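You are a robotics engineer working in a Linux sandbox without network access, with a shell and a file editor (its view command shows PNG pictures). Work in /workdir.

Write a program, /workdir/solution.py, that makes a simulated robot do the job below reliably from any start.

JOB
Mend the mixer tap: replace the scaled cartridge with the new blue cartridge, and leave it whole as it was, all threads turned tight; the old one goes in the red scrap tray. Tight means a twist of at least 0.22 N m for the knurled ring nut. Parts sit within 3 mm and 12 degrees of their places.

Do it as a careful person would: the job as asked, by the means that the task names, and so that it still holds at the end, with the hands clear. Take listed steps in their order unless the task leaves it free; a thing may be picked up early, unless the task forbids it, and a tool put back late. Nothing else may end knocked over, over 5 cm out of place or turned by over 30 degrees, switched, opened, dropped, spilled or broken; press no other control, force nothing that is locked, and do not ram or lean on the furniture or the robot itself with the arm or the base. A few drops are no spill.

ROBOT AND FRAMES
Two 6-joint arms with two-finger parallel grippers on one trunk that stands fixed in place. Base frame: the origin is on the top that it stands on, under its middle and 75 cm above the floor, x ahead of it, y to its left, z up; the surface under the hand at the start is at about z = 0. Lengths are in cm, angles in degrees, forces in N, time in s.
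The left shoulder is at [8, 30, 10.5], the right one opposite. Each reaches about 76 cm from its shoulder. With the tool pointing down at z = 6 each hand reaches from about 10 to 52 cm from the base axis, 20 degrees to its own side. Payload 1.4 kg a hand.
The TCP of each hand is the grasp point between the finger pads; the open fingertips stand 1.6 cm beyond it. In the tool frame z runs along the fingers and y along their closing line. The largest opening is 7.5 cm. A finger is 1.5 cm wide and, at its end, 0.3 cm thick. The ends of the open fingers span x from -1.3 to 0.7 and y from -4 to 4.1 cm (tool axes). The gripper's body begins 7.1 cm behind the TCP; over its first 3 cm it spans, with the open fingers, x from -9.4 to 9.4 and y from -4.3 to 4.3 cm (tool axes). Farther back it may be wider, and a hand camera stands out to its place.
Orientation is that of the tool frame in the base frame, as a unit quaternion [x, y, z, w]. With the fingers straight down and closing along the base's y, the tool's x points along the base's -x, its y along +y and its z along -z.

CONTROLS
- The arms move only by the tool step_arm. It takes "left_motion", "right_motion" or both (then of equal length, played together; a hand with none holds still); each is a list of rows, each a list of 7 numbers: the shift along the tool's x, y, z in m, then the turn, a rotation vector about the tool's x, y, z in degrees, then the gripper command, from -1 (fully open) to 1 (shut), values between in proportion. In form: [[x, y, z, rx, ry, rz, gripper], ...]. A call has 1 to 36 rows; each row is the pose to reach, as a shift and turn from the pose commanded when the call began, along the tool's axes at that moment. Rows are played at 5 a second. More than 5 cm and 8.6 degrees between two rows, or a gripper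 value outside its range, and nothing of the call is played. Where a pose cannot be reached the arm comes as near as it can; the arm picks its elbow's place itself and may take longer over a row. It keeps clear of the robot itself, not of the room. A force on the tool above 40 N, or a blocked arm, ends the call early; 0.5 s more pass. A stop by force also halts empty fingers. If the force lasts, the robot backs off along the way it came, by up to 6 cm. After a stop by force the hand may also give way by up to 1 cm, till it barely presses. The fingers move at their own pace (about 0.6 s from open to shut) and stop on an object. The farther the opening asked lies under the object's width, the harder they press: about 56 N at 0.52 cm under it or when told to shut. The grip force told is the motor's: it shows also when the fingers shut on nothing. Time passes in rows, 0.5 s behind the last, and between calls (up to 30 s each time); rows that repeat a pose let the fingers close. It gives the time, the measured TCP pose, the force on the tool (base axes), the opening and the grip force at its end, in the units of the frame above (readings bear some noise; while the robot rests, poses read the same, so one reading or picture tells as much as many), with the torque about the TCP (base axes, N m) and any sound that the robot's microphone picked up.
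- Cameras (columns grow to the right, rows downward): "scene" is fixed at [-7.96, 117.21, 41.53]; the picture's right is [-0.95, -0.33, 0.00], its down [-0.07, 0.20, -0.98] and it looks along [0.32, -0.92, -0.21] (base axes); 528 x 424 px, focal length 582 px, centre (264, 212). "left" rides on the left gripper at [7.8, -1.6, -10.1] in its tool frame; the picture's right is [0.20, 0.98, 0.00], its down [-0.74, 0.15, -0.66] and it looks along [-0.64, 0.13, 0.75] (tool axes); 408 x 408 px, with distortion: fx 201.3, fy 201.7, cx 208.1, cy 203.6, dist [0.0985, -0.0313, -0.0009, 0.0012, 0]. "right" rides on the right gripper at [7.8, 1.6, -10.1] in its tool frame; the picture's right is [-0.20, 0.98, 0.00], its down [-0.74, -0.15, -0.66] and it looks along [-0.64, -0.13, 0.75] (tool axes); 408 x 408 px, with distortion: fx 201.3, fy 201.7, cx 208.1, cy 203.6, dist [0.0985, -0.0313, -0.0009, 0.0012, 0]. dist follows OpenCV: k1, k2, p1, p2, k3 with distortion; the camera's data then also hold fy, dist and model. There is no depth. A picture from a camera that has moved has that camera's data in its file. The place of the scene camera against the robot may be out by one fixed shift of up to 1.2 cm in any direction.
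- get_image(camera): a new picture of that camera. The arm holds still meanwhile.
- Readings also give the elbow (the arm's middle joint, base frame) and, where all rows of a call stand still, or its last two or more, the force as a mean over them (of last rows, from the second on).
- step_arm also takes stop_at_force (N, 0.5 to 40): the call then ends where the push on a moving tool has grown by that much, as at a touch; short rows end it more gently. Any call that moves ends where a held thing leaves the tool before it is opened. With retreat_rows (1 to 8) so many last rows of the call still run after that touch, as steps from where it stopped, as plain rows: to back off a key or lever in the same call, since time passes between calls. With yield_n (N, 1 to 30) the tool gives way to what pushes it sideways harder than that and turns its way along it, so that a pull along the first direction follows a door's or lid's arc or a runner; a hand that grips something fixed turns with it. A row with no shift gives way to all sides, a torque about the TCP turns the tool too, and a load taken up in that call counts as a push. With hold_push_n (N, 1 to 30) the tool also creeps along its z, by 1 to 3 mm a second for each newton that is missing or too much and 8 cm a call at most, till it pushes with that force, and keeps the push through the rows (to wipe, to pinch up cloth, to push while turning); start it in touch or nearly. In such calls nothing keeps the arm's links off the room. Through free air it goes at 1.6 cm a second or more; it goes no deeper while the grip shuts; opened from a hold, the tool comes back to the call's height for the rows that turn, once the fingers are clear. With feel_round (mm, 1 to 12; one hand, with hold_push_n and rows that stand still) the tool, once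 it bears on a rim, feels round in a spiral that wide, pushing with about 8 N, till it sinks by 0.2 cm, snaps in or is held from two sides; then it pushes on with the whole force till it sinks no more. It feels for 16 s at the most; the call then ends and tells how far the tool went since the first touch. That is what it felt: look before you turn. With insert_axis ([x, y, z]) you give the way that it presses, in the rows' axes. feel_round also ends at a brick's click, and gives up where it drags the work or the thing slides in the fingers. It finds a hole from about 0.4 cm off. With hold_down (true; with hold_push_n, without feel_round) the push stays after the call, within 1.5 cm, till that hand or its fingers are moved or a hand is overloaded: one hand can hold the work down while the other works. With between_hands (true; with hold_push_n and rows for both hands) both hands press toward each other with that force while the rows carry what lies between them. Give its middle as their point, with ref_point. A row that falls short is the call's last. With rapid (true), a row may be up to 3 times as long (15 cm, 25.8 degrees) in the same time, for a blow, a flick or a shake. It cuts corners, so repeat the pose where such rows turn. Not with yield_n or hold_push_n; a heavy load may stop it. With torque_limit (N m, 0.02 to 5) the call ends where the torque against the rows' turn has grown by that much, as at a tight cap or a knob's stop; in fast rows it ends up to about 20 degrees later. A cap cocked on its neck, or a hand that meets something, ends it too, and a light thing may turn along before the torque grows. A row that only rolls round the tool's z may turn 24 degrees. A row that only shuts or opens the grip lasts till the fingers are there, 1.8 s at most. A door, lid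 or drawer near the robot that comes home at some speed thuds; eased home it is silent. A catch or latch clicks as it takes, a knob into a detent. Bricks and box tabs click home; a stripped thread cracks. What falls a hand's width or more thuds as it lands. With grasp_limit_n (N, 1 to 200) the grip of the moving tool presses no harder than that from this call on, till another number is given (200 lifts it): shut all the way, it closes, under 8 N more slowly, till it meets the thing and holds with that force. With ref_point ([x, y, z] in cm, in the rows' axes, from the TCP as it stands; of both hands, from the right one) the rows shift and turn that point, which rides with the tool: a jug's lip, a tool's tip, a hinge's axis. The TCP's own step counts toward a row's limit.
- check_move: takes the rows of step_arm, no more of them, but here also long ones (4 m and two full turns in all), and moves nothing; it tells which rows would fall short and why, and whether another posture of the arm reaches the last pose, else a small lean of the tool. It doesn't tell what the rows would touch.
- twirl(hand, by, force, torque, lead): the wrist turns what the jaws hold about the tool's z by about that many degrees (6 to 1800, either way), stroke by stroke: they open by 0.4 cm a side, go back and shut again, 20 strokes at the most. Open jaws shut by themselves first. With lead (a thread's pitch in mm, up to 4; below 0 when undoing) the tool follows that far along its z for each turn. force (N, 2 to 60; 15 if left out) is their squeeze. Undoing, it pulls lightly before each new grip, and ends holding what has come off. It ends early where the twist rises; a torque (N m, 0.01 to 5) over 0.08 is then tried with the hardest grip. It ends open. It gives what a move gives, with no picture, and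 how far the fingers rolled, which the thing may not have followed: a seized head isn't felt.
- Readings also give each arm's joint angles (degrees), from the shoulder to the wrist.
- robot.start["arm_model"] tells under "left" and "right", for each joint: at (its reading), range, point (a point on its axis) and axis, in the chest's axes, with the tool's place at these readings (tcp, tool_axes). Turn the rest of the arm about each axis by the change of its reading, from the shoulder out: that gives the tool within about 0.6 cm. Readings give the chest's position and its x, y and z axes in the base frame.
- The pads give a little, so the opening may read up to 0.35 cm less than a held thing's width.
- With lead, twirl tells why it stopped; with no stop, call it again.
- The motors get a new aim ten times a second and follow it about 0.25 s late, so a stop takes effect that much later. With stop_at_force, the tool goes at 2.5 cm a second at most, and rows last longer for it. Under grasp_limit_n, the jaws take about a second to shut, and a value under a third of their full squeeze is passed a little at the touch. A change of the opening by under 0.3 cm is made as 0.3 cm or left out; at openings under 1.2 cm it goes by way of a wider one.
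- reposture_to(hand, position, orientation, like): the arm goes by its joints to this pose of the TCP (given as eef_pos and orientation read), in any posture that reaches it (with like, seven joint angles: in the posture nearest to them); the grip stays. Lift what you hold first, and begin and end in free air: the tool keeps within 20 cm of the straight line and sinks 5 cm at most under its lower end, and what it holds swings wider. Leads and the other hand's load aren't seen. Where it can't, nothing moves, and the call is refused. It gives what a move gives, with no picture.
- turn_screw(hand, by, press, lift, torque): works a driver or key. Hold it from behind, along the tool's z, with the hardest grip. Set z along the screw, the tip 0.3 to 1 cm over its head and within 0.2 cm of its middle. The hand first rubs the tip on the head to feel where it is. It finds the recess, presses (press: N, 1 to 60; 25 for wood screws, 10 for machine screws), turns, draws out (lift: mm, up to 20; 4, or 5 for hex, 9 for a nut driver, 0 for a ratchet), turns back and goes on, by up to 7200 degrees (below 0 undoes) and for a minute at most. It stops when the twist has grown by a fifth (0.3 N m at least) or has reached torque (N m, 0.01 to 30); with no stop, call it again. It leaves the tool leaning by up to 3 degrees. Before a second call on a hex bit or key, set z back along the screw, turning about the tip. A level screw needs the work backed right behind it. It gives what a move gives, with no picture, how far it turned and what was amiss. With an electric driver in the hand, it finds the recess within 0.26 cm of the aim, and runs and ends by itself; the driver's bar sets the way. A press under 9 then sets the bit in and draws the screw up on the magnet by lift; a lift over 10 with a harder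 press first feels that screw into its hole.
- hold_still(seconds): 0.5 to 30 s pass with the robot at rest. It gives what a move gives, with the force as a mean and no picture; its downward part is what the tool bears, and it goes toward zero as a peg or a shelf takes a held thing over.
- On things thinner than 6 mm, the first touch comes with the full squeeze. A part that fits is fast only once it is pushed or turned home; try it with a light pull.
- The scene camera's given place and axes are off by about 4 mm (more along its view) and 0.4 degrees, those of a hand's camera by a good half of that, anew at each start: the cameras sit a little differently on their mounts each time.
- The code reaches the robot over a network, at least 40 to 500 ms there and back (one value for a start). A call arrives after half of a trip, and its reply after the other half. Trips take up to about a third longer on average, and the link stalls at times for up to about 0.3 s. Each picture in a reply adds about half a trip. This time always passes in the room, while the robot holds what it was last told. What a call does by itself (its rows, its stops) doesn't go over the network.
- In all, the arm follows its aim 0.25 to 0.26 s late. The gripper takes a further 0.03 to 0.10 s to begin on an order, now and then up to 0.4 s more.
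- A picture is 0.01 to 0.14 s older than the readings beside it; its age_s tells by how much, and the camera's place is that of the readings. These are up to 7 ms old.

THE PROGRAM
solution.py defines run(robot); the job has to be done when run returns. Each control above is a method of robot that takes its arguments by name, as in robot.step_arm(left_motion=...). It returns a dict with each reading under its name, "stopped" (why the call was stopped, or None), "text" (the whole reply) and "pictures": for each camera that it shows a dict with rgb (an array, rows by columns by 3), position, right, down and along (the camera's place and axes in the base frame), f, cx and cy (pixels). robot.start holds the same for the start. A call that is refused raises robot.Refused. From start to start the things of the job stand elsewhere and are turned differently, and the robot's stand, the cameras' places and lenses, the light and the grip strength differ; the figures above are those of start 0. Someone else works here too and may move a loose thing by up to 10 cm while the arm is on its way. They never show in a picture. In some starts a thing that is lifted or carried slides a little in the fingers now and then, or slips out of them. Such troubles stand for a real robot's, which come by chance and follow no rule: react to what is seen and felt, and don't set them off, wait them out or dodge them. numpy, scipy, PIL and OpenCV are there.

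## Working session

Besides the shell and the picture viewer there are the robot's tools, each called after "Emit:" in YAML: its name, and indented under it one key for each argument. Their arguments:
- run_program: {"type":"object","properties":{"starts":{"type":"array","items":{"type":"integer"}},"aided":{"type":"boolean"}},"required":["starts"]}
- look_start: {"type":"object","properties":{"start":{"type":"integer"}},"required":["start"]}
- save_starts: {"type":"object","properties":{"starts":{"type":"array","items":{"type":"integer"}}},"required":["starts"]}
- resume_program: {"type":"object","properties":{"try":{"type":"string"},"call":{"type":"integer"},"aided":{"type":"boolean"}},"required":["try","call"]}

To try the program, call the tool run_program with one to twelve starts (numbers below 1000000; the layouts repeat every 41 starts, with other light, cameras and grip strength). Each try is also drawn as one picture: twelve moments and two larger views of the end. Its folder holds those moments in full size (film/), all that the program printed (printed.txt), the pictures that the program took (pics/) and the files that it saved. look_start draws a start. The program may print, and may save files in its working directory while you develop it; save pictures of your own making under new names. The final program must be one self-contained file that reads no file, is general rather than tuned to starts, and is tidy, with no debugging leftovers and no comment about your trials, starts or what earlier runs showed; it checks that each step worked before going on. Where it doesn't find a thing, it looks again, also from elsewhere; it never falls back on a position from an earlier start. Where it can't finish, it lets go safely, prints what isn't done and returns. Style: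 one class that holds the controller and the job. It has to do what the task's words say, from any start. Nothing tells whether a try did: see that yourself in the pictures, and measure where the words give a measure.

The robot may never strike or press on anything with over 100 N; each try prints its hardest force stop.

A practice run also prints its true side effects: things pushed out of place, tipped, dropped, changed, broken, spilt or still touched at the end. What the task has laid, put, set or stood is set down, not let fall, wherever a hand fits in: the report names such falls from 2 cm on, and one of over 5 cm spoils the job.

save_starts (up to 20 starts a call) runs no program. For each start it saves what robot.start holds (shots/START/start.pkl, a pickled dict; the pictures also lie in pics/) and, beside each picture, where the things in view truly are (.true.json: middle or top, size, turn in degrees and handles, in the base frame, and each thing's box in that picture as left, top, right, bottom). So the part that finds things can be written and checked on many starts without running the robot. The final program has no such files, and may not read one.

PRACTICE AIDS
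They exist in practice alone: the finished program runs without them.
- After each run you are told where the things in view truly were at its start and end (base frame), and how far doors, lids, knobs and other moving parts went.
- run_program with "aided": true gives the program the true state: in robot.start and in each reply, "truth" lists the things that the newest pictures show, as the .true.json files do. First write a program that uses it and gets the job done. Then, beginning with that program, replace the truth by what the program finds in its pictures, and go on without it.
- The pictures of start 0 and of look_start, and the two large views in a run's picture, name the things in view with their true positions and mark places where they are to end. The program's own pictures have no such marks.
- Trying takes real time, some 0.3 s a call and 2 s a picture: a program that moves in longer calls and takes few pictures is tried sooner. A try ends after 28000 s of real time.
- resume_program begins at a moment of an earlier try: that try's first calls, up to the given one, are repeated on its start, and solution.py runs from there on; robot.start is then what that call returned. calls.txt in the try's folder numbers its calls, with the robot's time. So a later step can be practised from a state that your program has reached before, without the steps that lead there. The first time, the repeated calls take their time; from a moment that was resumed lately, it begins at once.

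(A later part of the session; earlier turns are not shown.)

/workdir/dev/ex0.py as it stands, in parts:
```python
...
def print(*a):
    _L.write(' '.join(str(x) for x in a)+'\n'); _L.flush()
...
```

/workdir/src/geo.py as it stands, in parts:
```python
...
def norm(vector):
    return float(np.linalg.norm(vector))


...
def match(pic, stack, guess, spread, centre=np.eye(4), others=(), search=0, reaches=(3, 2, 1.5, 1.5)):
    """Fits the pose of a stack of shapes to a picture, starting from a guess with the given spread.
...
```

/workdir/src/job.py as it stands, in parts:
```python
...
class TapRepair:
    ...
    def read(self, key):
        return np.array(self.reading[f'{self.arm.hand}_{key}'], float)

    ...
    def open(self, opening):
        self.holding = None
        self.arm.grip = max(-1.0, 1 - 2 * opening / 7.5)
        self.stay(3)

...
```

```bash
cd /workdir && sed -n 430,850p src/job.py
```

```text
                            reaches=(7, 5, 3, 2, 1.5, 1.5))
                show(pic, self.fitted, fit)  #DBG
        if len(views) < 5 or np.percentile(np.abs(misfit(state)), 85) > 4:
            raise RuntimeError('the views of the tap do not agree')
        arm.calibrated = True

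    def track(self, slab, pic):
        """Updates the place of the tap, the board or the tray from a picture. Tells if it is still there."""
        guess = at_height(levelled(self.arm.places[slab]), self.arm.table)
        for search in (6, 25):
            fit = match(pic, self.stack_of(slab), guess, (0.6, 0.6, 0.2, 0.2, 0.2, 2), WAIST, self.in_hand(pic), search)
            if fit.support > 0.55:
                break
        note('track', slab, step_of(inv(guess @ WAIST) @ fit.pose @ WAIST), 'support', fit.support, fit.count)  #DBG
        show(pic, self.stack_of(slab), fit, self.in_hand(pic))  #DBG
        if fit.support > 0.45:
            self.arm.places[slab] = fit.pose
        return fit.support > 0.45

    def tap_in(self, pic):
        """The tap's pose by this picture; if it has gone, it is searched for and the step fails."""
        if not self.track('plate', pic):
            self.find_flat('plate')
            raise RuntimeError('the tap has moved')
        return self.arm.places['plate']

    def looks_like(self, name, pic, pose):
        """Whether the colour at this pose is that of the part. Chrome that lies on its side mirrors the ground."""
        chrome = 1.3, 2.2, -0.3, 0.35 if attitude(pose) == 'lying' else 0.13
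        radius, height, low, high = {'new cartridge': (0.9, 2.7, -3, -0.15), 'old cartridge': (0.9, 2.7, 0.1, 0.7),
                                     'collar': (1.12, 0.8, 0.6, 3), 'nut': (1.5, 1.3, 0.1, 0.7)}.get(name, chrome)
        theta = np.radians(np.arange(0, 360, 15))
        points = carry(pose, np.c_[radius * np.cos(theta), radius * np.sin(theta), height + 0 * theta])
        points = points[visible(pic, points)]
        note('  tint', name, np.median(tint(pic, points), 1) if len(points) else None)  #DBG
        return len(points) > 3 and low < np.median(tint(pic, points)[1]) < high

    def spot_part(self, name, pic):
        """The pose of a loose part that is still about where it was, or None."""
        ground, rest = footing(name, self.loose[name])
        guess, spread = ground @ rest, (1, 1, 0.12, 0.4, 0.4, 4)
        if name in self.astray and slant_of(name, self.loose[name]) > 6:
            guess, spread = self.loose[name], (1, 1, 0.12, 1, 1, 4)
        fit = match_part(name, pic, shape_of(name, guess), guess, spread, inv(rest) @ frame(UP), self.on_tap(), 14)
        note('spot', name, fit.pose[:3, 3], yaw_of(fit.pose), 'tilt', tilt_of(fit.pose), 'moved', fit.pose[:3, 3] - guess[:3, 3], 'support', fit.support, fit.count)  #DBG
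        show(pic, shape_of(name, guess), fit, self.on_tap())  #DBG
        return by_key(name, pic, fit.pose) if fit.support > 0.5 and self.looks_like(name, pic, fit.pose) else None

    def beyond(self, slab, points):
        """How far points lie outside the outline of the board, the plate or the tray."""
        if slab not in self.arm.places:
            return np.full(np.shape(points)[:-1], np.inf)
        local = carry(inv(levelled(self.arm.places[slab])), points)[..., :2] + [0, 1.5 * (slab == 'plate')]
        return (np.abs(local) - np.array(SLABS[slab][0]) / 2).max(-1)

    def ground_at(self, points):
        """The height of the surface under points."""
        on_slab = np.minimum(self.beyond('board', points), self.beyond('plate', points)) < 0
        return self.arm.table + BOARD_TOP * on_slab + TRAY_FLOOR * (self.beyond('tray', points) < 0)

    def can_work_at(self, place):
        """Whether the hand gets to a place without meeting the robot or the leaflet."""
        x, y, base = *place[:2], self.arm.base
        return (6.5 < np.hypot(x - base[0], y - base[1]) < 53 and np.hypot(x - base[0], y + base[1]) > 22 and np.hypot(x, y) > 11
                and x < LEAFLET + 1 and y > WALL + 6 and (x > 8 or y > 42))

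    def fits_near(self, name, pic, place, reach, *slants):
        """Fits of a part with its middle within reach of a place, for each way that it can rest, the best first."""
        others, place = self.on_tap(), np.r_[place[:2], self.ground_at(place)]
        search, fits = int(1.2 * reach * pic.focal[0] / norm(pic.pose[:3, 3] - place)), []
        for rest in rests_of(name):
            stack, middle = shape_of(name.replace('new', 'old'), rest), middle_of(name, rest)
            centre, found = inv(rest) @ frame(middle), []
            for yaw in range(0, 360, 8) if name == 'lever' or attitude(rest) == 'lying' else (0,):
                guess = upright(place, yaw) @ frame(middle * [-1, -1, 0]) @ rest
                points, tangents = seen_edges(pic, stack, guess)
                found.append((best_shift(pic, *pixels_and_normals(pic, guess, points[::2], tangents[::2]), search)[1]
                              if len(points) > 30 else -1, guess))
            guesses = [guess for _, guess in sorted(found, key=lambda each: -each[0])[:2]]
            if attitude(rest) == 'lying' and name in ('nut', 'dome'):
                guesses.append(upright(place, 180) @ frame(-place) @ guesses[0])
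            for guess in guesses:
                pose = match(pic, stack, guess, (3, 3, 0.1, 0.5, 0.5, 5), centre, others, search).pose
                on_edge = above(pose, self.arm.table + BOARD_TOP / 2 - place[2])
                for guess in [pose] + [on_edge @ centre @ tilt @ inv(centre) for tilt in tilts(*slants)[1:]]:
                    fits.append(match(pic, stack, guess, (1, 1, 0.3, 2, 2, 5), centre, others, 2 if guess is pose else 6))
        return sorted(fits, key=lambda each: -each.score)

    def fits_on_tap(self, name, pic):
        """Fits of a part that has fallen back onto the tap, level or askew, the best first."""
        spec, centre = PARTS[name], frame(UP * PARTS[name].height / 2)
        guesses = [raised(self.arm.places['plate'], height) @ centre @ tilt @ inv(centre)
                   for height in np.arange(spec.seat, spec.entry + 0.1, 0.75) for tilt in tilts(16, 34)]
        return sorted((match(pic, {name: 0.0}, guess, (0.4, 0.4, 0.3, 4, 4, 5), centre, self.on_tap(), 10)
                       for guess in guesses), key=lambda each: -each.score)

    def tap_score(self, pic, *hiding):
        """How well a picture bears out those edges of the tap that no (name, pose) pair hides."""
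        return match(pic, self.fitted, self.arm.places['plate'], (0.6, 0.6, 0.2, 0.2, 0.2, 2), WAIST, hiding, 6).score

    def recognise(self, name, pics, place):
        """The score and the pose of a part near a place that all these pictures bear out best."""
        centre, best = frame(middle_of(name, np.eye(4))), (35.0, None, [])
        on_tap = norm(place[:2] - self.arm.places['plate'][:2, 3]) < 1
        slants = () if self.is_roomy(name, place) else (12, 24, 38)
        for first in pics:
            guesses = self.fits_on_tap(name, first) if on_tap else self.fits_near(name, first, place, 2.0, *slants)
            for pose in (each.pose for rank, each in enumerate(guesses) if rank < 4 or slant_of(name, each.pose) < 5):
                stack = {name: 0.0} if on_tap else shape_of(name.replace('new', 'old'), pose)
                pose, fits = match_all(pics, stack, pose, centre, self.on_tap())
                views = [(pic, fit) for pic, fit in zip(pics, fits) if fit.support > 0.5 and self.looks_like(name, pic, fit.pose)]
                score = sum(fit.score for fit in fits) - min(slant_of(name, pose), 10)
                score += FAINT.get(f'{attitude(pose)} {name}', 0)
                if on_tap and score > best[0]:
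                    score -= max(sum(self.tap_score(pic) - self.tap_score(pic, (name, pose)) for pic in pics), 0)
                note('  hypothesis', middle_of(name, pose), 'tilt', tilt_of(pose), 'yaw', yaw_of(pose), [f's{each.support:.2f} e{each.score:.0f}' for each in fits], score, len(views))  #DBG
                if len(views) > 1 and score > best[0]:
                    best = score, pose, sorted(views, key=lambda each: -each[1].score)
        score, pose, views = best
        if views: note('examined', name, middle_of(name, pose), 'tilt', tilt_of(pose), 'yaw', yaw_of(pose), 'score', score)  #DBG
        if views: show(views[0][0], shape_of(name, pose), views[0][1], self.on_tap())  #DBG
        if views and name == 'new cartridge' and attitude(pose) == 'standing':
            yaws = [yaw for yaw in (key_turn(pic, fit.pose) for pic, fit in views) if yaw is not None]
            pose = raised(pose, 0, yaws[0] if yaws else 180 - self.turned_away(pose))
        return score, pose

    def turned_away(self, pose):
        """By how much a part's key or handle is turned away from the arm's base."""
        return wrap(yaw_of(pose) + 90 - bearing_of(pose[:3, 3] - self.arm.base))

    def likely_places(self, name):
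        """Looks over the table and yields places where a part may be, the clear ones at once and the doubtful ones last."""
        arm, last, tap = self.arm, self.loose[name][:3, 3], self.arm.places['plate'][:3, 3]
        spots = [carry(upright(arm.base, -np.sign(arm.base[1]) * bearing), [reach, 0, 0]) for reach, bearings in (
            (14, (60, 0, -60)), (25, (70, 40, 5, -30, -65, -100)), (39, (60, 35, 5, -25, -55))) for bearing in bearings]
        hints = [(25.0 if norm((last - tap)[:2]) < 12 else 20.0, tap)]
        for spot in [last] + sorted(filter(self.can_work_at, spots), key=lambda each: norm(each - last)):
            pic = self.view(spot, 19.0 if norm(spot - arm.base) > 18 else 12.5, 3.0)
            for place in list(filter(self.can_work_at, odd_spots(pic, arm.table + 1.8, self.on_tap(), 20)))[:20]:
                fit = self.fits_near(name, pic, place, 3.5 if name == 'lever' else 2.5)[0]
                if fit.score > 7 and fit.support > 0.45 and self.looks_like(name, pic, fit.pose):
                    hints.append((fit.score + 8 * (norm(fit.pose[:2, 3] - last[:2]) < 6), middle_of(name, fit.pose)))
            hints.sort(key=lambda each: -each[0])
            note('search', name, spot, [(place, round(score)) for score, place in hints[:4]])  #DBG
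            show(pic, {}, None, self.on_tap())  #DBG
            while hints and hints[0][0] > 21:
                yield hints.pop(0)[1]
        yield from (place for _, place in hints[:16])

    def find_part(self, name):
        """Searches for a part that is not where it was, looking at each likely place from three sides."""
        tap, score, pose = self.arm.places['plate'], 0.0, None
        tried = [(middle_of(other, at), 1.0) for other, at in self.loose.items() if other != name and other not in self.astray]
        for place in filter(self.can_work_at, self.likely_places(name)):
            if any(norm((place - other)[:2]) < gap for other, gap in tried):
                continue
            tried.append((place, 2.0))
            height = 18.0 if norm(place[:2] - tap[:2, 3]) < 18 else 12.5
            pics = [self.view(place, height, 3.0, azimuth) for azimuth in (0, 70, -70)]
            for pic in pics: show(pic, {name: 0.0}, SimpleNamespace(pose=upright(place), support=-1.0), self.on_tap())  #DBG
            score, pose = max((score, pose), self.recognise(name, pics, place), key=lambda each: each[0])
            if score > 48:
                break
        if pose is None:
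            raise LookupError(f'the {name} was not found')
        self.astray.discard(name)
        local = inv(tap) @ pose
        if norm(carry(local, UP)[:2]) < 0.4 and tilt_of(local) < 13:
            self.fitted[name] = max(local[2, 3], PARTS[name].seat)
            del self.loose[name]
            raise RuntimeError(f'the {name} has fallen onto the tap')
        self.loose[name] = pose
        if (tilt_of(pose) > 6 or self.beyond('board', pose[:3, 3]) > -PARTS[name].radius
                or PARTS[name].keyed and abs(self.turned_away(pose)) > 100):
            self.astray.add(name)

    def pose_of(self, name):
        return raised(self.arm.places['plate'], self.fitted[name]) if name in self.fitted else self.loose[name]

    def sight(self, name):
        """Looks at a part that is to be gripped; if it has gone, it is searched for and the step fails."""
        pic = self.picture()
        if name in self.fitted:
            self.tap_in(pic)
        else:
            pose = self.spot_part(name, pic)
            if pose is None or norm(step_of(inv(self.loose[name]) @ pose)[3:]) > 25:
                self.find_part(name)
                raise RuntimeError(f'the {name} has moved')
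            self.loose[name] = pose
        return self.pose_of(name)

    def check_held(self, pic):
        """Measures how the held part sits between the fingers."""
        name, pads = self.holding, inv(self.held) @ frame(UP * 0.8)
        stack = {name: 0.0} if attitude(self.held_rest) == 'standing' else shape_of(name, self.held_rest)
        fit = match_part(name, pic, stack, pic.tool @ self.held, (0.12, 0.05, 0.12, 0.6, 1.5, 2), pads, self.on_tap(), 5)
        if fit.support < 0.7:
            slid = [match(pic, stack, pic.tool @ frame(UP * slide, turn([0, tip, 0])) @ self.held, (0.4, 0.08, 0.4, 1.5, 8, 8),
                          pads, self.on_tap(), 10, (5, 3, 2, 1.5)) for slide in (0, 0.5, 1.0, 1.5) for tip in (-12, 0, 12)]
            fit = max([fit] + slid, key=lambda each: each.support + 0.12 * (each is fit))
        note('held', name, step_of(inv(pic.tool @ self.held @ pads) @ fit.pose @ pads), 'support', fit.support, fit.count)  #DBG
        show(pic, stack, fit, self.on_tap())  #DBG
        if fit.support > 0.42:
            self.held = inv(pic.tool) @ by_key(name, pic, fit.pose)
        return fit.support > 0.42

    def has_slid(self):
        """Whether the held part has moved so far in the fingers that it needs a new grip."""
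        gripped = UP * (PARTS[self.holding].hold - 0.8)
        return (norm(carry(self.held, gripped) - carry(self.first_held, gripped)) > 0.6
                or tilt_of(inv(self.first_held) @ self.held) > (6 if self.holding == 'nut' else 10))

    def clutter(self, name):
        """Points within the things on the table, but for this part."""
        table = self.arm.table
        grid = np.stack(np.meshgrid(np.arange(-8, 58, 0.6), np.arange(-45, 72, 0.6), np.arange(0.9, 15) + table), -1).reshape(-1, 3)
        x, y, z = (grid - UP * table).T
        solid = (self.ground_at(grid) > grid[:, 2]) | (np.abs(self.beyond('tray', grid) + 0.3) < 0.45) & (z < 2.2)
        solid |= (np.abs(x - LEAFLET - 0.73 * z) < 0.4) & (np.abs(y - self.arm.places['plate'][1, 3]) < 30)
        solid |= (np.hypot(x, y) < 7) | (np.hypot(x - 6, np.abs(y) - 30) < 4.5)
        for other, pose in self.on_tap() + [each for each in self.loose.items() if each[0] != name]:
            solid |= inside(SHAPES[other], carry(inv(pose), grid), 0.15)
        return grid[solid]

    # Gripping and setting down

    def effort(self, pose, rise, grip):
        """How awkward it is to hold a part by this grip from a pose up to rise above it."""
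        joints = [self.joints_for(raised(pose, height) @ grip, 3.5) for height in (rise, 0)]
        return np.inf if joints[0] is None or joints[1] is None else abs(joints[0][5]) / 15

    def best_grip(self, name, source, rise, target=None, target_rise=0.0):
        """The grip that leans least and lets a part go up from source and down to target. Gives its cost too."""
        azimuths = np.array([60, 75, 90, 105, 120, 270] if name == 'lever' else range(0, 360, 15))
        best, clutter = (np.inf, None), self.clutter(name) if name in self.loose else np.zeros((0, 3))
        clutter = clutter[clutter[:, 2] > source[2, 3] + 0.4]
        for lean in (0,) if name == 'nut' else range(0, 42, 3):
            if lean >= best[0]:
                break
            grips = [grip_on(name, azimuth, lean) for azimuth in azimuths]
            costs = lean + np.array([self.effort(source, rise, grip) + crowding(clutter, source @ grip, PARTS[name].width + 2.2)
                                     for grip in grips])
            if target is not None:
                later = np.array([self.effort(target, target_rise, grip) for grip in grips])
                costs += later if PARTS[name].keyed else later.min()
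            if PARTS[name].keyed:
                costs += np.abs(wrap(azimuths - 90)) / 8
            if costs.min() < best[0]:
                best = costs.min(), grips[costs.argmin()]
        return best

    def best_turn(self, target, rise):
        """The target, turned about its axis if that suits the arm that holds a part much better."""
        grip = self.held_rest @ inv(self.held)
        yaw = min(range(0, 360, 15), key=lambda each: self.effort(raised(target, 0, each), rise, grip) + 3 * bool(each))
        return raised(target, 0, yaw)

    def open(self, opening):
        self.holding = None
        self.arm.grip = max(-1.0, 1 - 2 * opening / 7.5)
        self.stay(3)

    def come_to(self, name, grip, opening):
        """Brings the fingers to a part, looking on the way."""
        hover = max(3.5, 15.2 - self.fitted[name] - PARTS[name].hold + FINGERTIP) if name in self.fitted else 3.5
        self.travel(above(self.pose_of(name) @ grip, hover), opening)
        for _ in range(3):
            before = self.pose_of(name)
            pose = self.sight(name)
            if norm(pose[:2, 3] - before[:2, 3]) < 0.6:
                break
            self.glide(above(pose @ grip, hover))
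        self.glide(above(pose @ grip, 2.0), pace=1.0)
        self.trim(above(pose @ grip, 2.0))
        self.settle(above(pose @ grip, 0.7), 0.15)
        goal = self.sight(name) @ grip
        if name in self.astray or attitude(pose) != 'standing':
            goal = above(goal, max(self.sink(above(goal, 0.1), 0.5, TOUCH, 0.0), 0))
        self.settle(goal, 0.11)

    def take_hold(self, name, slack=0.4):
        """Shuts the fingers, which must stop within slack of the part's width."""
        self.arm.grip = 1.0
        self.stay(6, grasp_limit_n=PARTS[name].squeeze)
        self.held_width = float(self.read('grip_width'))
        if abs(self.held_width - PARTS[name].width) > slack:
            self.open(PARTS[name].width + 2)
            raise RuntimeError(f'the fingers missed the {name}')
        self.holding, self.held = name, inv(self.tool()) @ self.pose_of(name)
        self.held[1, 3] -= carry(self.held, UP * (PARTS[name].hold - 0.8))[1]
        self.first_held, self.held_rest = self.held, footing(name, self.pose_of(name))[1]

    def grasp(self, name, grip):
        if grip is None:
            raise RuntimeError(f'the {name} is out of reach')
        note('GRASP', name, step_of(grip @ frame(axes=DOWN)))  #DBG
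        self.come_to(name, grip, PARTS[name].width + 2.2)
        self.take_hold(name)

    def lose_hold(self):
        name, self.holding = self.holding, None
        if name not in self.fitted:
            self.loose[name] = at_height(levelled(self.tool()), self.arm.table)
            self.astray.add(name)
        raise RuntimeError(f'the {name} slipped out of the fingers')

    def push(self):
        """How hard the tool presses down, beyond the joints' friction."""
        return self.read('contact_force')[2] - self.arm.drag

    def sink(self, goal, free, limit, lowest=-0.9, watch=None):
        """Lowers the tool toward goal till it presses with limit or a part snaps in. Gives its height above goal.

        More than free above goal it should meet nothing; there it is steered onto the line that leads down to goal.
        watch, if given, tells how far it truly is from that line.
        """
        height, step, drags = self.aimed()[2, 3] - goal[2, 3], 0.3, []
        self.heard.clear()
        while True:
            height -= step
            stopped = self.glide(above(goal, height))
            *aside, actual = (self.tool() - goal)[:3, 3]
            step = 0.3 if self.push() < 12 else 0.15
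            note('  sink', height, actual, np.array(aside))  #DBG
            if actual > free and actual - height < 0.5:
                drags.append(self.read('contact_force')[2])
                self.arm.drag = np.clip(np.median(drags), 0, 8)
                self.trim(above(goal, height), 0.7)
                if watch:
                    seen = watch()
                    note('  seen', seen)  #DBG
                    goal, aside = frame([*(aside - seen), 0]) @ goal, seen
                if actual < free + 0.45 and norm(aside) > (0.06 if watch else 0.08) and len(drags) < 9:
                    step = 0.06
            elif self.push() > limit and actual - height > 0.1 or self.read('contact_force')[2] > 33:
                return actual
            if stopped or 'snap' in self.heard or actual < lowest or height < actual - 2.5:
                return actual

    def unload(self):
        """Takes the push off the tool where it has got to."""
        self.glide(at_height(self.aimed(), self.tool()[2, 3] + 0.05), pace=0.4)

    def let_go(self, rise=3.5):
        self.open(PARTS[self.holding].width + 1.4)
        self.glide(above(self.aimed(), rise), pace=1.0)

    def touch_down(self, target):
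        """Lowers the held part from just above a pose till the ground bears it."""
        goal = target @ inv(self.held)
        self.settle(above(goal, 1.5), 0.2)
        if not -1.8 < self.sink(goal, 0.5, TOUCH, -1.8) < 1.0:
            raise RuntimeError(f'the {self.holding} does not come to rest where it should')
        self.unload()
        self.loose[self.holding] = self.tool() @ self.held

    def set_down(self, ground):
        """Sets the held part down on a frame on the ground, the way up that it was gripped."""
        self.travel(above(ground @ self.held_rest @ inv(self.held), 2.6))
        self.check_held(self.picture())
        self.touch_down(ground @ self.held_rest)
        self.let_go()

    def pick_up(self, name, grip):
        self.grasp(name, grip)
        del self.loose[name]
        self.glide(above(self.aimed(), 2.0), pace=0.5)
        self.check_held(self.picture())

    def free_spot(self):
        """A pose on the board for the held part, away from the other parts and from the tap."""
        name, arm = self.holding, self.arm
        pic = self.view(arm.places['board'][:3, 3], 20.0, 3.0)
        if not self.track('board', pic):
            pic = self.find_flat('board')[0]
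        board = at_height(levelled(arm.places['board']), arm.table + BOARD_TOP)
        taken = [(arm.places['plate'][:2, 3], 15.0), (carry(arm.places['plate'], [0, -9, 0])[:2], 10.0), (arm.base[:2], 18.0)]
        for other, pose in self.loose.items():
            if other != name:
                taken.append((pose[:2, 3], 10.0 if 'cartridge' in other else 7.0))
                taken += [(carry(pose, [0, -6, 0])[:2], 6.0)] * (other == 'lever')
        for spot in odd_spots(pic, board[2, 3] + 1, self.in_hand(pic), 42):
            in_view = visible(pic, spot + [corner for corner, _ in square(1.5, 0)], others=self.in_hand(pic)).all()
            if in_view and self.beyond('board', spot) < -1.8 and all(norm(spot[:2] - point) > 4 for point, _ in taken):
                note('unknown thing at', spot)  #DBG
                taken.append((spot[:2], 7.0))
        options, grip = [], inv(self.held)
        for x in np.arange(-7.5, 7.6, 1):
            for y in np.arange(-8.5, 8.6, 1):
                place = carry(board, [x, y, 0])
                for aside in (0, 45, -45, 90, -90):
                    pose = upright(place, bearing_of(place - arm.base) + aside - azimuth_of(grip))
                    ends = [place, carry(pose, [0, -6, 0])] if name == 'lever' else [place]
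                    room = min(norm(end[:2] - point) - gap + 5 * k for k, end in enumerate(ends) for point, gap in taken)
                    cost = abs(norm((place - arm.base)[:2]) - 27) / 6 - norm([x, y]) / 4 - min(room, 0.5) * 10 + abs(aside) / 5
                    cost += max(abs(self.turned_away(pose)) - 30, 0) * PARTS[name].keyed
                    options.append((cost, pose, [grip]))
        return self.clearest(name, options, PARTS[name].width + 1.4)[0]

    # Fallen parts

    def clearest(self, name, options, opening):
        """Of several (cost, ground frame, tool poses in it), the one that best keeps clear of the things on the table."""
        clutter, best = self.clutter(name), (np.inf, None, None)
        for cost, ground, tools in sorted(options, key=lambda each: each[0]):
            for tool in tools:
                if cost < best[0]:
                    cost += crowding(clutter[clutter[:, 2] > ground[2, 3] + 0.4], ground @ tool, opening)
                if cost < best[0]:
                    cost += self.effort(ground, 3.5, tool)
            if cost < best[0]:
                best = cost, ground, tools
        if best[1] is None:
            raise LookupError(f'the {name} is out of reach')
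        note('clearest', best[0], best[1][:3, 3], yaw_of(best[1]), step_of(best[2][0] @ frame(axes=DOWN)))  #DBG
        return best[1:]

    def gather(self, name):
        """Picks a part up from wherever it has fallen, as it lies, by a grip that has not failed before."""
        pose, options = self.loose[name], []
```

```bash
cd /workdir && sed -n 850,1275p src/job.py
```

```text
        pose, options = self.loose[name], []
        ground, rest = footing(name, pose)
        if slant_of(name, pose) > 8:
            ground = pose @ inv(rest)
        azimuths = (0, 180) if attitude(rest) == 'lying' else range(0, 360, 15)
        if name == 'lever':
            azimuths = [bearing_of(rest[:3, 1]) + side + aside for side in (0, 180) for aside in (0, -12, 12, -24, 24)]
        for tool in (pinch(pad_height(name, rest), azimuth, lean) for azimuth in azimuths for lean in range(-36, 37, 6)):
            at = ground @ tool
            cost = (360 - tilt_of(tool) - tilt_of(at)) / 2 + 60 * abs(at[2, 1])
            cost += 60 * sum(norm(step_of(inv(at) @ other) * [10, 10, 10, 1, 1, 1]) < 25 for other in self.tried_grips)
            options.append((cost, ground, [tool]))
        self.tried_grips.append(ground @ self.clearest(name, options, PARTS[name].width + 2.2)[1][0])
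        self.pick_up(name, inv(pose) @ self.tried_grips[-1])
        self.tried_grips.clear()

    def is_roomy(self, name, place, reach=4.5):
        """Whether the ground within reach of a place is level, and clear of the tap and the other parts."""
        around = place + [corner for corner, _ in square(reach, 0)]
        others = [middle_of(other, pose) for other, pose in self.loose.items() if other != name]
        return (np.ptp(self.ground_at(around)) == 0 and self.beyond('plate', place) > reach
                and all(norm((place - other)[:2]) > reach + 2.5 for other in others))

    def free_lane(self, later_tools=()):
        """A frame on level ground for the held part, with room for the hand now and in later poses."""
        arm, options = self.arm, []
        tools = [*later_tools, self.held_rest @ inv(self.held)]
        for reach in range(18, 37, 3):
            for bearing in range(-72, 110, 6):
                place = carry(upright(arm.base, bearing), [reach, 0, 0])
                on_table = place[0] > 2 and place[1] < arm.places['board'][1, 3] + 24
                if on_table and self.can_work_at(place) and self.is_roomy(self.holding, place):
                    cost = abs(reach - 27) / 2 + 4 * (self.beyond('board', place) > 0)
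                    options += [(cost, upright(place + UP * self.ground_at(place), bearing + aside), tools)
                                for aside in (45, 60, 72, -45, -60, -72)]
        return self.clearest(self.holding, options, PARTS[self.holding].width + 2.2)[0]

    def carry_clear(self, name):
        """Takes a part that leans or has no room by its middle, and leaves it to settle on level ground."""
        spec, pose = PARTS[name], self.loose[name]
        ground = upright(carry(pose, UP * spec.height / 2) - UP * spec.radius, bearing_of(pose[:3, 1 if name == 'lever' else 2]))
        options = [(abs(lean) + abs(aside), ground, [pinch(spec.radius, side + aside, lean)])
                   for side in (0, 180) for aside in (0, -15, 15) for lean in range(-24, 25, 12)]
        goal = ground @ self.clearest(name, options, spec.width + 2.6)[1][0]
        self.travel(above(goal, 4.5), spec.width + 2.6)
        self.settle(above(goal, max(self.sink(goal, 1.5, TOUCH, 0.0), 0)), 0.2)
        self.take_hold(name, slack=spec.width - 0.6)
        self.held_rest = inv(ground) @ self.loose.pop(name)
        self.glide(above(self.aimed(), 2.0), pace=0.5)
        self.set_down(self.free_lane())

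    def turn_up(self, name):
        """Lays the held part down, grips it with the hand leaning one way, and sets it down with the hand leaning the other.

        That stands a cartridge up; an inverted part comes onto its edge, and is then pushed over.
        """
        if not PARTS[name].keyed:
            self.held = raised(self.held, 0, -azimuth_of(self.held_rest @ inv(self.held)))
        self.set_down(self.free_lane(turning_grips(name, self.held_rest)))
        pose = self.sight(name)
        ground, rest = footing(name, pose)
        before, after = turning_grips(name, rest)
        self.grasp(name, inv(pose) @ ground @ before)
        self.glide(above(self.aimed(), 5.0), pace=0.5)
        self.glide(above(ground @ after, 2.6))
        self.picture()  #DBG
        self.touch_down(ground @ after @ self.held)
        self.picture()  #DBG
        self.let_go()
        if 'cartridge' not in name:
            self.push_over(name)

    def push_over(self, name):
        """Rolls a part that stands on its edge onto its underside with the tips of the shut fingers."""
        spec, ground = PARTS[name], footing(name, self.loose[name])[0]
        pivot, spoke = np.array([0.9 - spec.hold, 0, 0]), np.array([spec.height, 0, 1.45 * spec.radius])
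        tips = [pivot + spoke + [1.5, 0, 0]] + [pivot + turn([0, -angle, 0]) @ spoke + UP * angle / 150 for angle in range(0, 76, 15)]
        options = [(lean + min(azimuth % 180, -azimuth % 180) / 10, ground, [frame(tip) @ pinch(0.56, azimuth, lean) for tip in tips])
                   for azimuth in range(0, 360, 30) for lean in range(0, 31, 10)]
        start, *path = (ground @ tool for tool in self.clearest(name, options, 0.0)[1])
        self.travel(above(start, 2.5), opening=0.0)
        self.settle(start, 0.15)
        self.play([self.leaned(tool) for tool in path], pace=0.25)
        self.glide(above(path[-1], 3.5), pace=1.0)

    def put_by(self, name):
        """Stands a part that is off the tap on the board, whichever way it has fallen."""
        for _ in range(10):
            if not self.holding:
                self.find_part(name)
                pose = self.loose[name]
                if name not in self.astray:
                    return
                if 'cartridge' in name or tilt_of(pose) < 28 or pose[2, 3] > 7:
                    self.gather(name)
                elif slant_of(name, pose) > 10 or not self.is_roomy(name, pose[:3, 3], 3.0):
                    self.carry_clear(name)
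                elif attitude(pose) == 'lying':
                    self.push_over(name)
                else:
                    self.gather(name)
            elif tilt_of(self.held_rest) < 1:
                self.set_down(self.free_spot())
                self.astray.discard(name)
                if name != 'new cartridge' and abs(self.turned_away(self.sight(name))) * PARTS[name].keyed < 100:
                    return
            else:
                self.turn_up(name)
        raise RuntimeError(f'the {name} cannot be stood up')

    # Work on the tap

    def draw_off(self, name):
        """Pulls the held part up until it is clear of the tap."""
        spec, start = PARTS[name], self.aimed()
        rise = spec.seat + spec.guided - (inv(self.arm.places['plate']) @ start @ self.held)[2, 3]
        if self.glide(above(start, rise), pace=0.25) or self.tool()[2, 3] < start[2, 3] + rise - 1.0:
            raise RuntimeError(f'the {name} does not come off')
        del self.fitted[name]
        self.glide(above(start, rise + max(spec.entry + 1.5 - spec.seat - spec.guided, 0)), pace=0.6)
        pic = self.picture()
        self.check_held(pic)
        self.track('plate', pic)

    def strokes(self):
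        """The grips on the nut at the two ends of a turning stroke, as azimuths on the tap."""
        tap = self.arm.places['plate']
        middle = bearing_of(tap[:3, 3] - self.arm.base) - yaw_of(tap)
        return middle - 84, middle + 84

    def round_nut(self, start, end, lift):
        """Moves the tool about the nut from one azimuth to another."""
        nut = raised(self.pose_of('nut'), lift)
        self.play([self.leaned(nut @ grip_on('nut', azimuth)) for azimuth in np.linspace(start, end, int(abs(end - start) / 15) + 2)[1:]])

    def wind(self, start, end, lift):
        """Turns the gripped nut in steps till it resists. Gives the twist that it bore over three steps, in N m."""
        way, now, twists, borne = np.sign(end - start), start, [0.0] * 3, 0.0
        while abs(end - now) > 0.5 and borne < 0.5:
            step = way * min(14 if twists[-1] < 0.18 else 3, abs(end - now))
            self.fitted['nut'] += step * PITCH / 360
            self.round_nut(now, now + step, lift)
            now += step
            self.twists.append(-way * self.read('torque')[2])
            twists.append(self.twists[-1] - np.median(self.twists))
            borne = max(borne, twists[-1] if twists[-1] > 0.85 else min(twists[-3:]))
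            drift = norm(self.tool()[:2, 3] - self.aimed()[:2, 3])
            note('  step', round(now - start), round(twists[-1], 2), drift)  #DBG
            if drift > 0.9:
                break
        if twists[-1] > 0.18:
            self.round_nut(now, now - way * twists[-1] * 7, lift)
        return borne

    def regrip_nut(self, azimuth):
        tap = self.arm.places['plate']
        middle = np.mean(self.strokes())
        self.open(PARTS['nut'].width + 1.8)
        self.round_nut(middle + wrap(azimuth_of(inv(tap) @ self.aimed()) - middle), azimuth, 0.2)
        self.fitted['nut'] = PARTS['nut'].seat + np.clip(self.seat_gap('nut'), 0, 0.6)
        self.settle(self.pose_of('nut') @ grip_on('nut', azimuth), 0.12)
        self.take_hold('nut')

    def nut_is_free(self):
        """Pulls lightly on the nut and tells if it follows."""
        start, before = self.aimed(), self.tool()[2, 3]
        for pull in np.arange(0.2, 2.0, 0.2):
            self.glide(above(start, pull))
            risen, force = self.tool()[2, 3] - before, -self.read('contact_force')[2] - 1.5 * self.arm.drag
            note('  pull', pull, risen, self.read('contact_force'))  #DBG
            if force > 8:
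                break
            if risen > 0.6:
                return True
        self.glide(start)
        return False

    def unscrew(self):
        low, high = self.strokes()
        self.grasp('nut', grip_on('nut', low))
        for _ in range(14):
            self.wind(low, high, 0.12)
            if self.nut_is_free():
                self.held = inv(self.tool()) @ raised(self.pose_of('nut'), self.tool()[2, 3] - (self.pose_of('nut') @ grip_on('nut', 0))[2, 3])
                return
            self.regrip_nut(low)
        raise RuntimeError('the nut does not come off')

    def take_off(self, name):
        if name == 'nut':
            self.unscrew()
        else:
            self.grasp(name, self.best_grip(name, self.pose_of(name), PARTS[name].guided)[1])
        self.draw_off(name)

    def remove(self, name):
        if name in self.fitted:
            self.take_off(name)
        self.put_by(name)

    def scrap_cost(self, hand):
        """The cheapest way for this hand to take the old cartridge from the tap to the tray: cost, grip and place."""
        self.arm = self.arms[hand]
        places = {**self.arms['right'].places, **self.arms['left'].places, **self.arm.places}
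        tray = at_height(levelled(places['tray']), self.arm.table + TRAY_FLOOR)
        outward = tray[:3, 3] - self.arm.base
        tray[:3, 3] -= outward * [1, 1, 0] / norm(outward) * np.clip(norm(outward) - 40, 0, 2.5)
        tray[1, 3] += np.clip(WALL + 14 - tray[1, 3], 0, 2.5)
        source = raised(places['plate'], PARTS['old cartridge'].seat)
        return (*self.best_grip('old cartridge', source, PARTS['old cartridge'].guided, tray, 3.0), tray)

    def use_hand(self, hand):
        if self.arm.hand != hand:
            self.rest()
            self.arm = self.arms[hand]
        if not self.arm.calibrated:
            self.calibrate()

    def choose_scrap_hand(self):
        arm, costs = self.arm, {hand: self.scrap_cost(hand)[0] for hand in ('right', 'left')}
        note('scrap costs', costs)  #DBG
        self.arm = arm
        self.use_hand('right' if costs['left'] > max(20, costs['right']) else 'left')

    def scrap(self):
        name = 'old cartridge'
        self.use_hand(self.arm.hand)
        if name in self.fitted:
            self.find_flat('tray')
            self.grasp(name, self.scrap_cost(self.arm.hand)[1])
            self.draw_off(name)
        if not self.holding:
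            try:
                self.find_part(name)
                self.gather(name)
            except LookupError:
                self.use_hand('right' if self.arm.hand == 'left' else 'left')
                raise
        self.find_flat('tray')
        self.set_down(self.best_turn(self.scrap_cost(self.arm.hand)[2], 3.0))
        self.sight(name)
        self.find_flat('tray')
        if self.beyond('tray', middle_of(name, self.loose[name])) > -1.5:
            raise RuntimeError(f'the {name} is not in the tray')

    def aim(self, yaw, height):
        """Holds the part over the tap's axis at this height and looks at both. Gives the pose of its seat."""
        for _ in range(4):
            self.settle(raised(self.arm.places['plate'], height, yaw) @ inv(self.held), 0.15)
            pic = self.picture()
            if not self.check_held(pic) or self.has_slid():
                raise RuntimeError(f'the {self.holding} does not sit right in the fingers')
            tap = self.tap_in(pic)
            error = step_of(inv(raised(tap, height, yaw)) @ pic.tool @ self.held)
            note('aim', error)  #DBG
            if norm(error[:2]) < 0.25 and abs(error[5]) < 2:
                break
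        return raised(tap, PARTS[self.holding].seat, yaw)

    def off_axis(self):
        """By how much the held part's underside is off the tap's axis in a new picture."""
        pic = self.picture()
        tap = self.tap_in(pic)
        return tap[:2, :2] @ (inv(tap) @ pic.tool @ self.held)[:2, 3]

    def put_on(self, name):
        """Lowers the held part onto the tap till it is past every rim. Gives the tool's pose with the part seated.

        Where the part lands on a rim, it is lifted and tried again a little aside, along a spiral.
        """
        spec, tap = PARTS[name], self.arm.places['plate']
        yaw = 0.0 if spec.keyed else yaw_of(inv(tap) @ self.best_turn(raised(tap, spec.seat), spec.guided))
        if name == 'nut':
            yaw = self.strokes()[1] - azimuth_of(inv(self.held))
        if name == 'lever':
            # Its fit starts a little nearer to the camera, so as to take the outer edge of the bevel and not the inner one.
            self.held = frame(0.22 * self.arm.mount[:3, 3] / norm(self.arm.mount[:3, 3])) @ self.held
        self.travel(raised(tap, spec.entry + 1.9, yaw) @ inv(self.held))
        pic = self.picture()
        self.check_held(pic)
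        self.tap_in(pic)
        for count in range(12):
            goal = self.aim(yaw, spec.seat + spec.rim + 1.6) @ inv(self.held)
            aside = turn(UP * 137.5 * count)[:2, 0] * 0.06 * np.sqrt(count)
            gap = self.sink(goal, spec.rim + 0.25, TOUCH, watch=lambda: self.off_axis() - aside)
            goal = at_height(self.aimed(), goal[2, 3])
            if name == 'new cartridge' and gap < spec.rim - 0.5:
                gap = self.sink(goal, np.inf, spec.push + count)
            note('landed', name, gap, aside)  #DBG
            if gap < spec.past:
                return goal
            if name == 'new cartridge' and gap < 1.2:
                yaw = -yaw + 4 * (yaw <= 0)
        raise RuntimeError(f'the {name} does not go on')

    def height_on_tap(self, name, gaps):
        """How far a part on the tap stands above its seat by a picture, tried from these gaps, and how well it fits."""
        pic = self.picture()
        seat = raised(self.tap_in(pic), PARTS[name].seat)
        below = [each for each in self.on_tap() if each[0] != name]
        fit = max((match(pic, shape_of(name, seat), raised(seat, gap), (0.06, 0.06, 0.3, 1.5, 1.5, 5), frame(UP), below)
                   for gap in gaps), key=lambda each: each.support)
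        note('seat gap', name, step_of(inv(seat) @ fit.pose), fit.support)  #DBG
        show(pic, shape_of(name, seat), fit, below)  #DBG
        return (inv(seat) @ fit.pose)[2, 3], fit.support

    def seat_gap(self, name):
        gap, support = self.height_on_tap(name, (0.0, 0.3, 0.6, 1.0, 1.5))
        if support < 0.45:
            raise RuntimeError(f'the {name} is not seen on the tap')
        return gap

    def press_home(self, name):
        """Presses on a part from above with the fingertips."""
        spec = PARTS[name]
        lift = spec.height + FINGERTIP - spec.hold
        grip = above(self.best_grip(name, raised(self.pose_of(name), lift), 1.0)[1], lift)
        self.come_to(name, above(grip, 1.0), spec.press)
        self.sink(raised(self.arm.places['plate'], spec.seat) @ grip, 0.7, 28)
        self.glide(at_height(self.aimed(), 17.5), pace=1.0)
        self.open(spec.width + 1.4)

    def screw_on(self):
        low, high = self.strokes()
        self.fitted['nut'] = (inv(self.arm.places['plate']) @ self.tool())[2, 3] - PARTS['nut'].hold
        slips = 0
        for count in range(14):
            twist = self.wind(high, low, -0.1)
            note('stroke', count, twist)  #DBG
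            slips += twist > 0.35
            if twist > 0.5 or slips == 3:
                return
            self.regrip_nut(high)
        raise RuntimeError('the nut does not get tight')

    def refit(self, name):
        spec = PARTS[name]
        self.use_hand('left')
        if name in self.fitted:
            self.take_off(name)
        if self.holding or name in self.astray or attitude(self.loose[name]) != 'standing':
            self.put_by(name)
        self.pick_up(name, self.best_grip(name, self.loose[name], 3.5, raised(self.arm.places['plate'], spec.seat), spec.guided)[1])
        goal = self.put_on(name)
        self.fitted[name] = spec.seat
        if name == 'nut':
            self.screw_on()
        else:
            if spec.snaps and 'snap' not in self.heard:
                self.sink(goal, np.inf, spec.push)
            self.unload()
        self.fitted[name] = spec.seat
        self.let_go(spec.entry + 2.5 - spec.seat)
        gap = self.seat_gap(name)
        if spec.press is not None and (gap > 0.2 or spec.snaps and 'snap' not in self.heard):
            self.press_home(name)
            gap = self.seat_gap(name)
        if gap > 0.28:
            self.fitted[name] += gap
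            raise RuntimeError(f'the {name} is not in its seat')

    def look_round(self):
        self.arm = self.arms['right']
        self.find_flat('tray')
        self.use_hand('left')
        self.loose['new cartridge'] = self.find_flat('board')[1].pose
        self.find_part('new cartridge')

    def back_off(self):
        """Lets go of a part that is still on the tap, and takes the hand up."""
        if self.holding in self.fitted:
            self.glide(self.tool())
            self.open(PARTS[self.holding].width + 1.4)
        self.glide(self.overhead(self.aimed()), pace=0.6)

    def give_up(self):
        """Sets down what the hand holds, where there is room or else straight below, and takes the hand away."""
        with suppress(*self.troubles):
            self.back_off()
        for find_room in (self.free_spot, self.free_lane):
            with suppress(*self.troubles):
                if self.holding:
                    self.set_down(find_room())
        with suppress(*self.troubles):
            if self.holding:
                self.sink(at_height(self.aimed(), self.arm.table), np.inf, TOUCH, 0.0)
                self.unload()
                self.let_go()
        with suppress(*self.troubles):
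            if not self.holding:
                self.rest()

    def attempt(self, step, *names):
        """Tries a step up to six times. Gives None if it worked, else the last trouble."""
        for count in range(6):
            try:
                if count:
                    self.back_off()
                return step(*names)
            except self.troubles as trouble:
                note('TROUBLE', trouble, [each.name for each in traceback.extract_tb(trouble.__traceback__)][1:])  #DBG
                last = trouble
        return last

    def steps(self):
        covers = ('lever', 'collar', 'dome', 'nut')
        return ([('find the tap, the tray and the new cartridge', self.look_round)]
                + [(f'take the {name} off', self.remove, name) for name in covers]
                + [('get a hand to the old cartridge', self.choose_scrap_hand), ('put the old cartridge in the tray', self.scrap)]
                + [(f'fit the {name}', self.refit, name) for name in ('new cartridge', *covers[::-1])]
                + [('take the hand away', self.rest)])

    def work(self):
        steps = self.steps()
        for index, (_, step, *names) in enumerate(steps):
            if checkpoint(self, index, step, names): continue  #DBG
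            trouble = self.attempt(step, *names)
            if trouble:
                self.give_up()
                print(f'Stopped: {trouble}. Not done: ' + '; '.join(words for words, *_ in steps[index:]) + '.')
                return
        print('The tap is mended, and the old cartridge is in the tray.')


def run(robot):
    TapRepair(robot).work()
```

```bash
cd /workdir && cp src/job.py dev/job_v7.py && cp src/geo.py dev/geo_v7.py && cat dev/ed.py && cat dev/sum.sh && ls runs | tail -15 && python3 - <<'E'
import re,glob,numpy as np
rows=[]
for f in glob.glob('runs/026_*/log.txt')+glob.glob('runs/030_*/log.txt'):
    L=open(f).read().split('\n')
    for i,l in enumerate(L):
        m=re.match(r'\s+#(\d+) t\S+ n(\d+) \w \[(.*?)\] err \[(.*?)\] \[(.*?)\] F \[(.*?)\]',l)
        if not m: continue
        e=np.array(m[4].split(),float);F=np.array(m[6].split(','),float)
        nxt=L[i+1].strip()
        if nxt.startswith(('sink','step','pull')): continue
        rows.append((np.linalg.norm(F),np.linalg.norm(e),f,m[1],F,e))
rows.sort(key=lambda r:-r[0])
for r in [r for r in rows if '130' not in r[2]][:40]: print(round(r[0],1),round(r[1],2),r[2:])
E
```

```text
def rep(s,a,b):
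    assert s.count(a)==1,(s.count(a),a)
    return s.replace(a,b)
def cut(s,a,b,new):
    i=s.index(a); k=s.index(b,i); return s[:i]+new+s[k:]
for r in /workdir/runs/$1_start*; do n=$(basename $r); printf "== $n: "; grep -E 'TROUBLE|^stroke [0-9]+ (0\.[2-9]|1)|^landed' $r/log.txt | sed 's/\[[^]]*\]//; s/landed //' | awk '{printf "%s; ", $0} END{print ""}' | cut -c1-700; done
027_start94
028_start94
029_start97
030_start123
030_start124
030_start125
030_start126
030_start127
030_start128
030_start129
030_start130
030_start135
030_start138
030_start141
030_start142
23.2 0.25 ('runs/030_start142/log.txt', '374', array([ 5. , -1.4, 22.6]), array([-0.23, -0.01,  0.09]))
23.0 0.22 ('runs/030_start142/log.txt', '373', array([ 3.5, -2.4, 22.6]), array([-0.19,  0.01,  0.11]))
22.9 0.32 ('runs/030_start142/log.txt', '375', array([ 1.4,  1.2, 22.8]), array([-0.26,  0.18,  0.06]))
21.9 0.65 ('runs/026_start95/log.txt', '298', array([ -4.9,  -8.4, -19.6]), array([-0.02, -0.03, -0.65]))
21.0 0.72 ('runs/030_start125/log.txt', '284', array([ -7.1,   5.1, -19.1]), array([ 0.05,  0.01, -0.72]))
20.8 0.8 ('runs/026_start93/log.txt', '292', array([ -9.8,   4. , -17.9]), array([ 0.03, -0.03, -0.8 ]))
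17.3 0.62 ('runs/030_start135/log.txt', '290', array([ -6.5,   4.4, -15.4]), array([ 0.01, -0.01, -0.62]))
17.3 0.23 ('runs/026_start94/log.txt', '647', array([-1. , -3.4, 16.9]), array([-0.2 , -0.06,  0.1 ]))
17.2 0.24 ('runs/026_start97/log.txt', '389', array([ 2.6, -1.9, 16.9]), array([-0.06,  0.22,  0.07]))
16.5 0.45 ('runs/026_start94/log.txt', '648', array([ 2. ,  0.9, 16.4]), array([-0.35,  0.27,  0.06]))
15.9 0.17 ('runs/030_start126/log.txt', '665', array([ 2.6,  0. , 15.7]), array([-0.13,  0.08,  0.07]))
15.9 0.35 ('runs/030_start126/log.txt', '666', array([ 1.3,  1.3, 15.8]), array([-0.11,  0.33,  0.05]))
15.1 0.21 ('runs/026_start97/log.txt', '388', array([-3.1, -1.1, 14.7]), array([-0.11,  0.17,  0.07]))
14.8 0.24 ('runs/026_start94/log.txt', '646', array([-1.9, -2.3, 14.5]), array([-0.19, -0.09,  0.12]))
14.8 0.24 ('runs/026_start98/log.txt', '382', array([ 3.5, -1.1, 14.3]), array([-0.2 ,  0.07,  0.11]))
14.1 0.28 ('runs/026_start98/log.txt', '383', array([-0.2, -1.2, 14. ]), array([-0.2 ,  0.17,  0.09]))
14.0 0.11 ('runs/026_start100/log.txt', '374', array([ 5.3,  2.8, 12.7]), array([-0.09,  0.01,  0.06]))
13.8 0.25 ('runs/026_start93/log.txt', '363', array([-3.7,  0.1, 13.3]), array([-0.21,  0.11,  0.07]))
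13.7 0.23 ('runs/030_start142/log.txt', '371', array([ 4.4, -0.1, 13. ]), array([-0.14, -0.06,  0.17]))
13.5 0.11 ('runs/026_start100/log.txt', '375', array([-1.8,  0.6, 13.4]), array([-0.08,  0.06,  0.04]))
13.3 0.28 ('runs/026_start93/log.txt', '362', array([ 1.7,  0.5, 13.2]), array([-0.25,  0.09,  0.08]))
13.2 0.22 ('runs/030_start142/log.txt', '372', array([-0.2,  0.6, 13.2]), array([-0.14, -0.07,  0.16]))
13.1 0.26 ('runs/026_start98/log.txt', '384', array([-0.7,  1. , 13. ]), array([-0.15,  0.19,  0.09]))
13.0 0.19 ('runs/026_start97/log.txt', '386', array([ 2.4, -1.2, 12.7]), array([-0.14,  0.1 ,  0.09]))
12.8 0.14 ('runs/030_start126/log.txt', '664', array([-4.8, -0.9, 11.8]), array([-0.1 ,  0.02,  0.1 ]))
12.6 0.08 ('runs/030_start138/log.txt', '718', array([-3.4, 10. , -6.9]), array([0.01, 0.05, 0.06]))
12.5 0.26 ('runs/026_start94/log.txt', '645', array([ 0.2, -1.2, 12.4]), array([-0.18, -0.11,  0.15]))
12.1 0.68 ('runs/026_start101/log.txt', '317', array([-5.5, 10.2, -3.6]), array([ 0.27, -0.49, -0.39]))
11.8 0.18 ('runs/026_start97/log.txt', '387', array([-2.5,  0.3, 11.5]), array([-0.16,  0.05,  0.07]))
11.7 0.4 ('runs/030_start142/log.txt', '303', array([ 6. , -9.9,  1.5]), array([-0.12,  0.25, -0.29]))
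11.6 0.39 ('runs/030_start127/log.txt', '306', array([-5. ,  9.9, -3.4]), array([ 0.07, -0.22,  0.32]))
11.6 0.37 ('runs/026_start101/log.txt', '301', array([  5.3, -10.1,   1.9]), array([ 0.03,  0.31, -0.2 ]))
11.5 0.09 ('runs/030_start142/log.txt', '312', array([-4.5,  8.7,  6.1]), array([ 0.06, -0.04,  0.06]))
11.5 0.17 ('runs/030_start126/log.txt', '663', array([-3.8, -1.3, 10.8]), array([-0.09,  0.1 ,  0.11]))
11.4 0.5 ('runs/030_start127/log.txt', '295', array([  5.4, -10. ,   1.3]), array([ 0.21,  0.2 , -0.41]))
11.3 0.13 ('runs/030_start125/log.txt', '576', array([-3. , -3.4, 10.4]), array([-0.06, -0.11, -0.  ]))
11.3 0.38 ('runs/030_start129/log.txt', '296', array([ 6.1, -9.4,  1.6]), array([ 0.01,  0.16, -0.35]))
11.3 0.4 ('runs/030_start127/log.txt', '293', array([ 5.3, -9.7,  2.3]), array([ 0.16,  0.17, -0.32]))
11.3 0.24 ('runs/030_start129/log.txt', '306', array([-5.3,  9.4, -3.3]), array([ 0.17, -0.12,  0.11]))
11.3 0.42 ('runs/026_start101/log.txt', '316', array([-5.1,  9.8, -2.2]), array([ 0.05, -0.1 , -0.41]))
```

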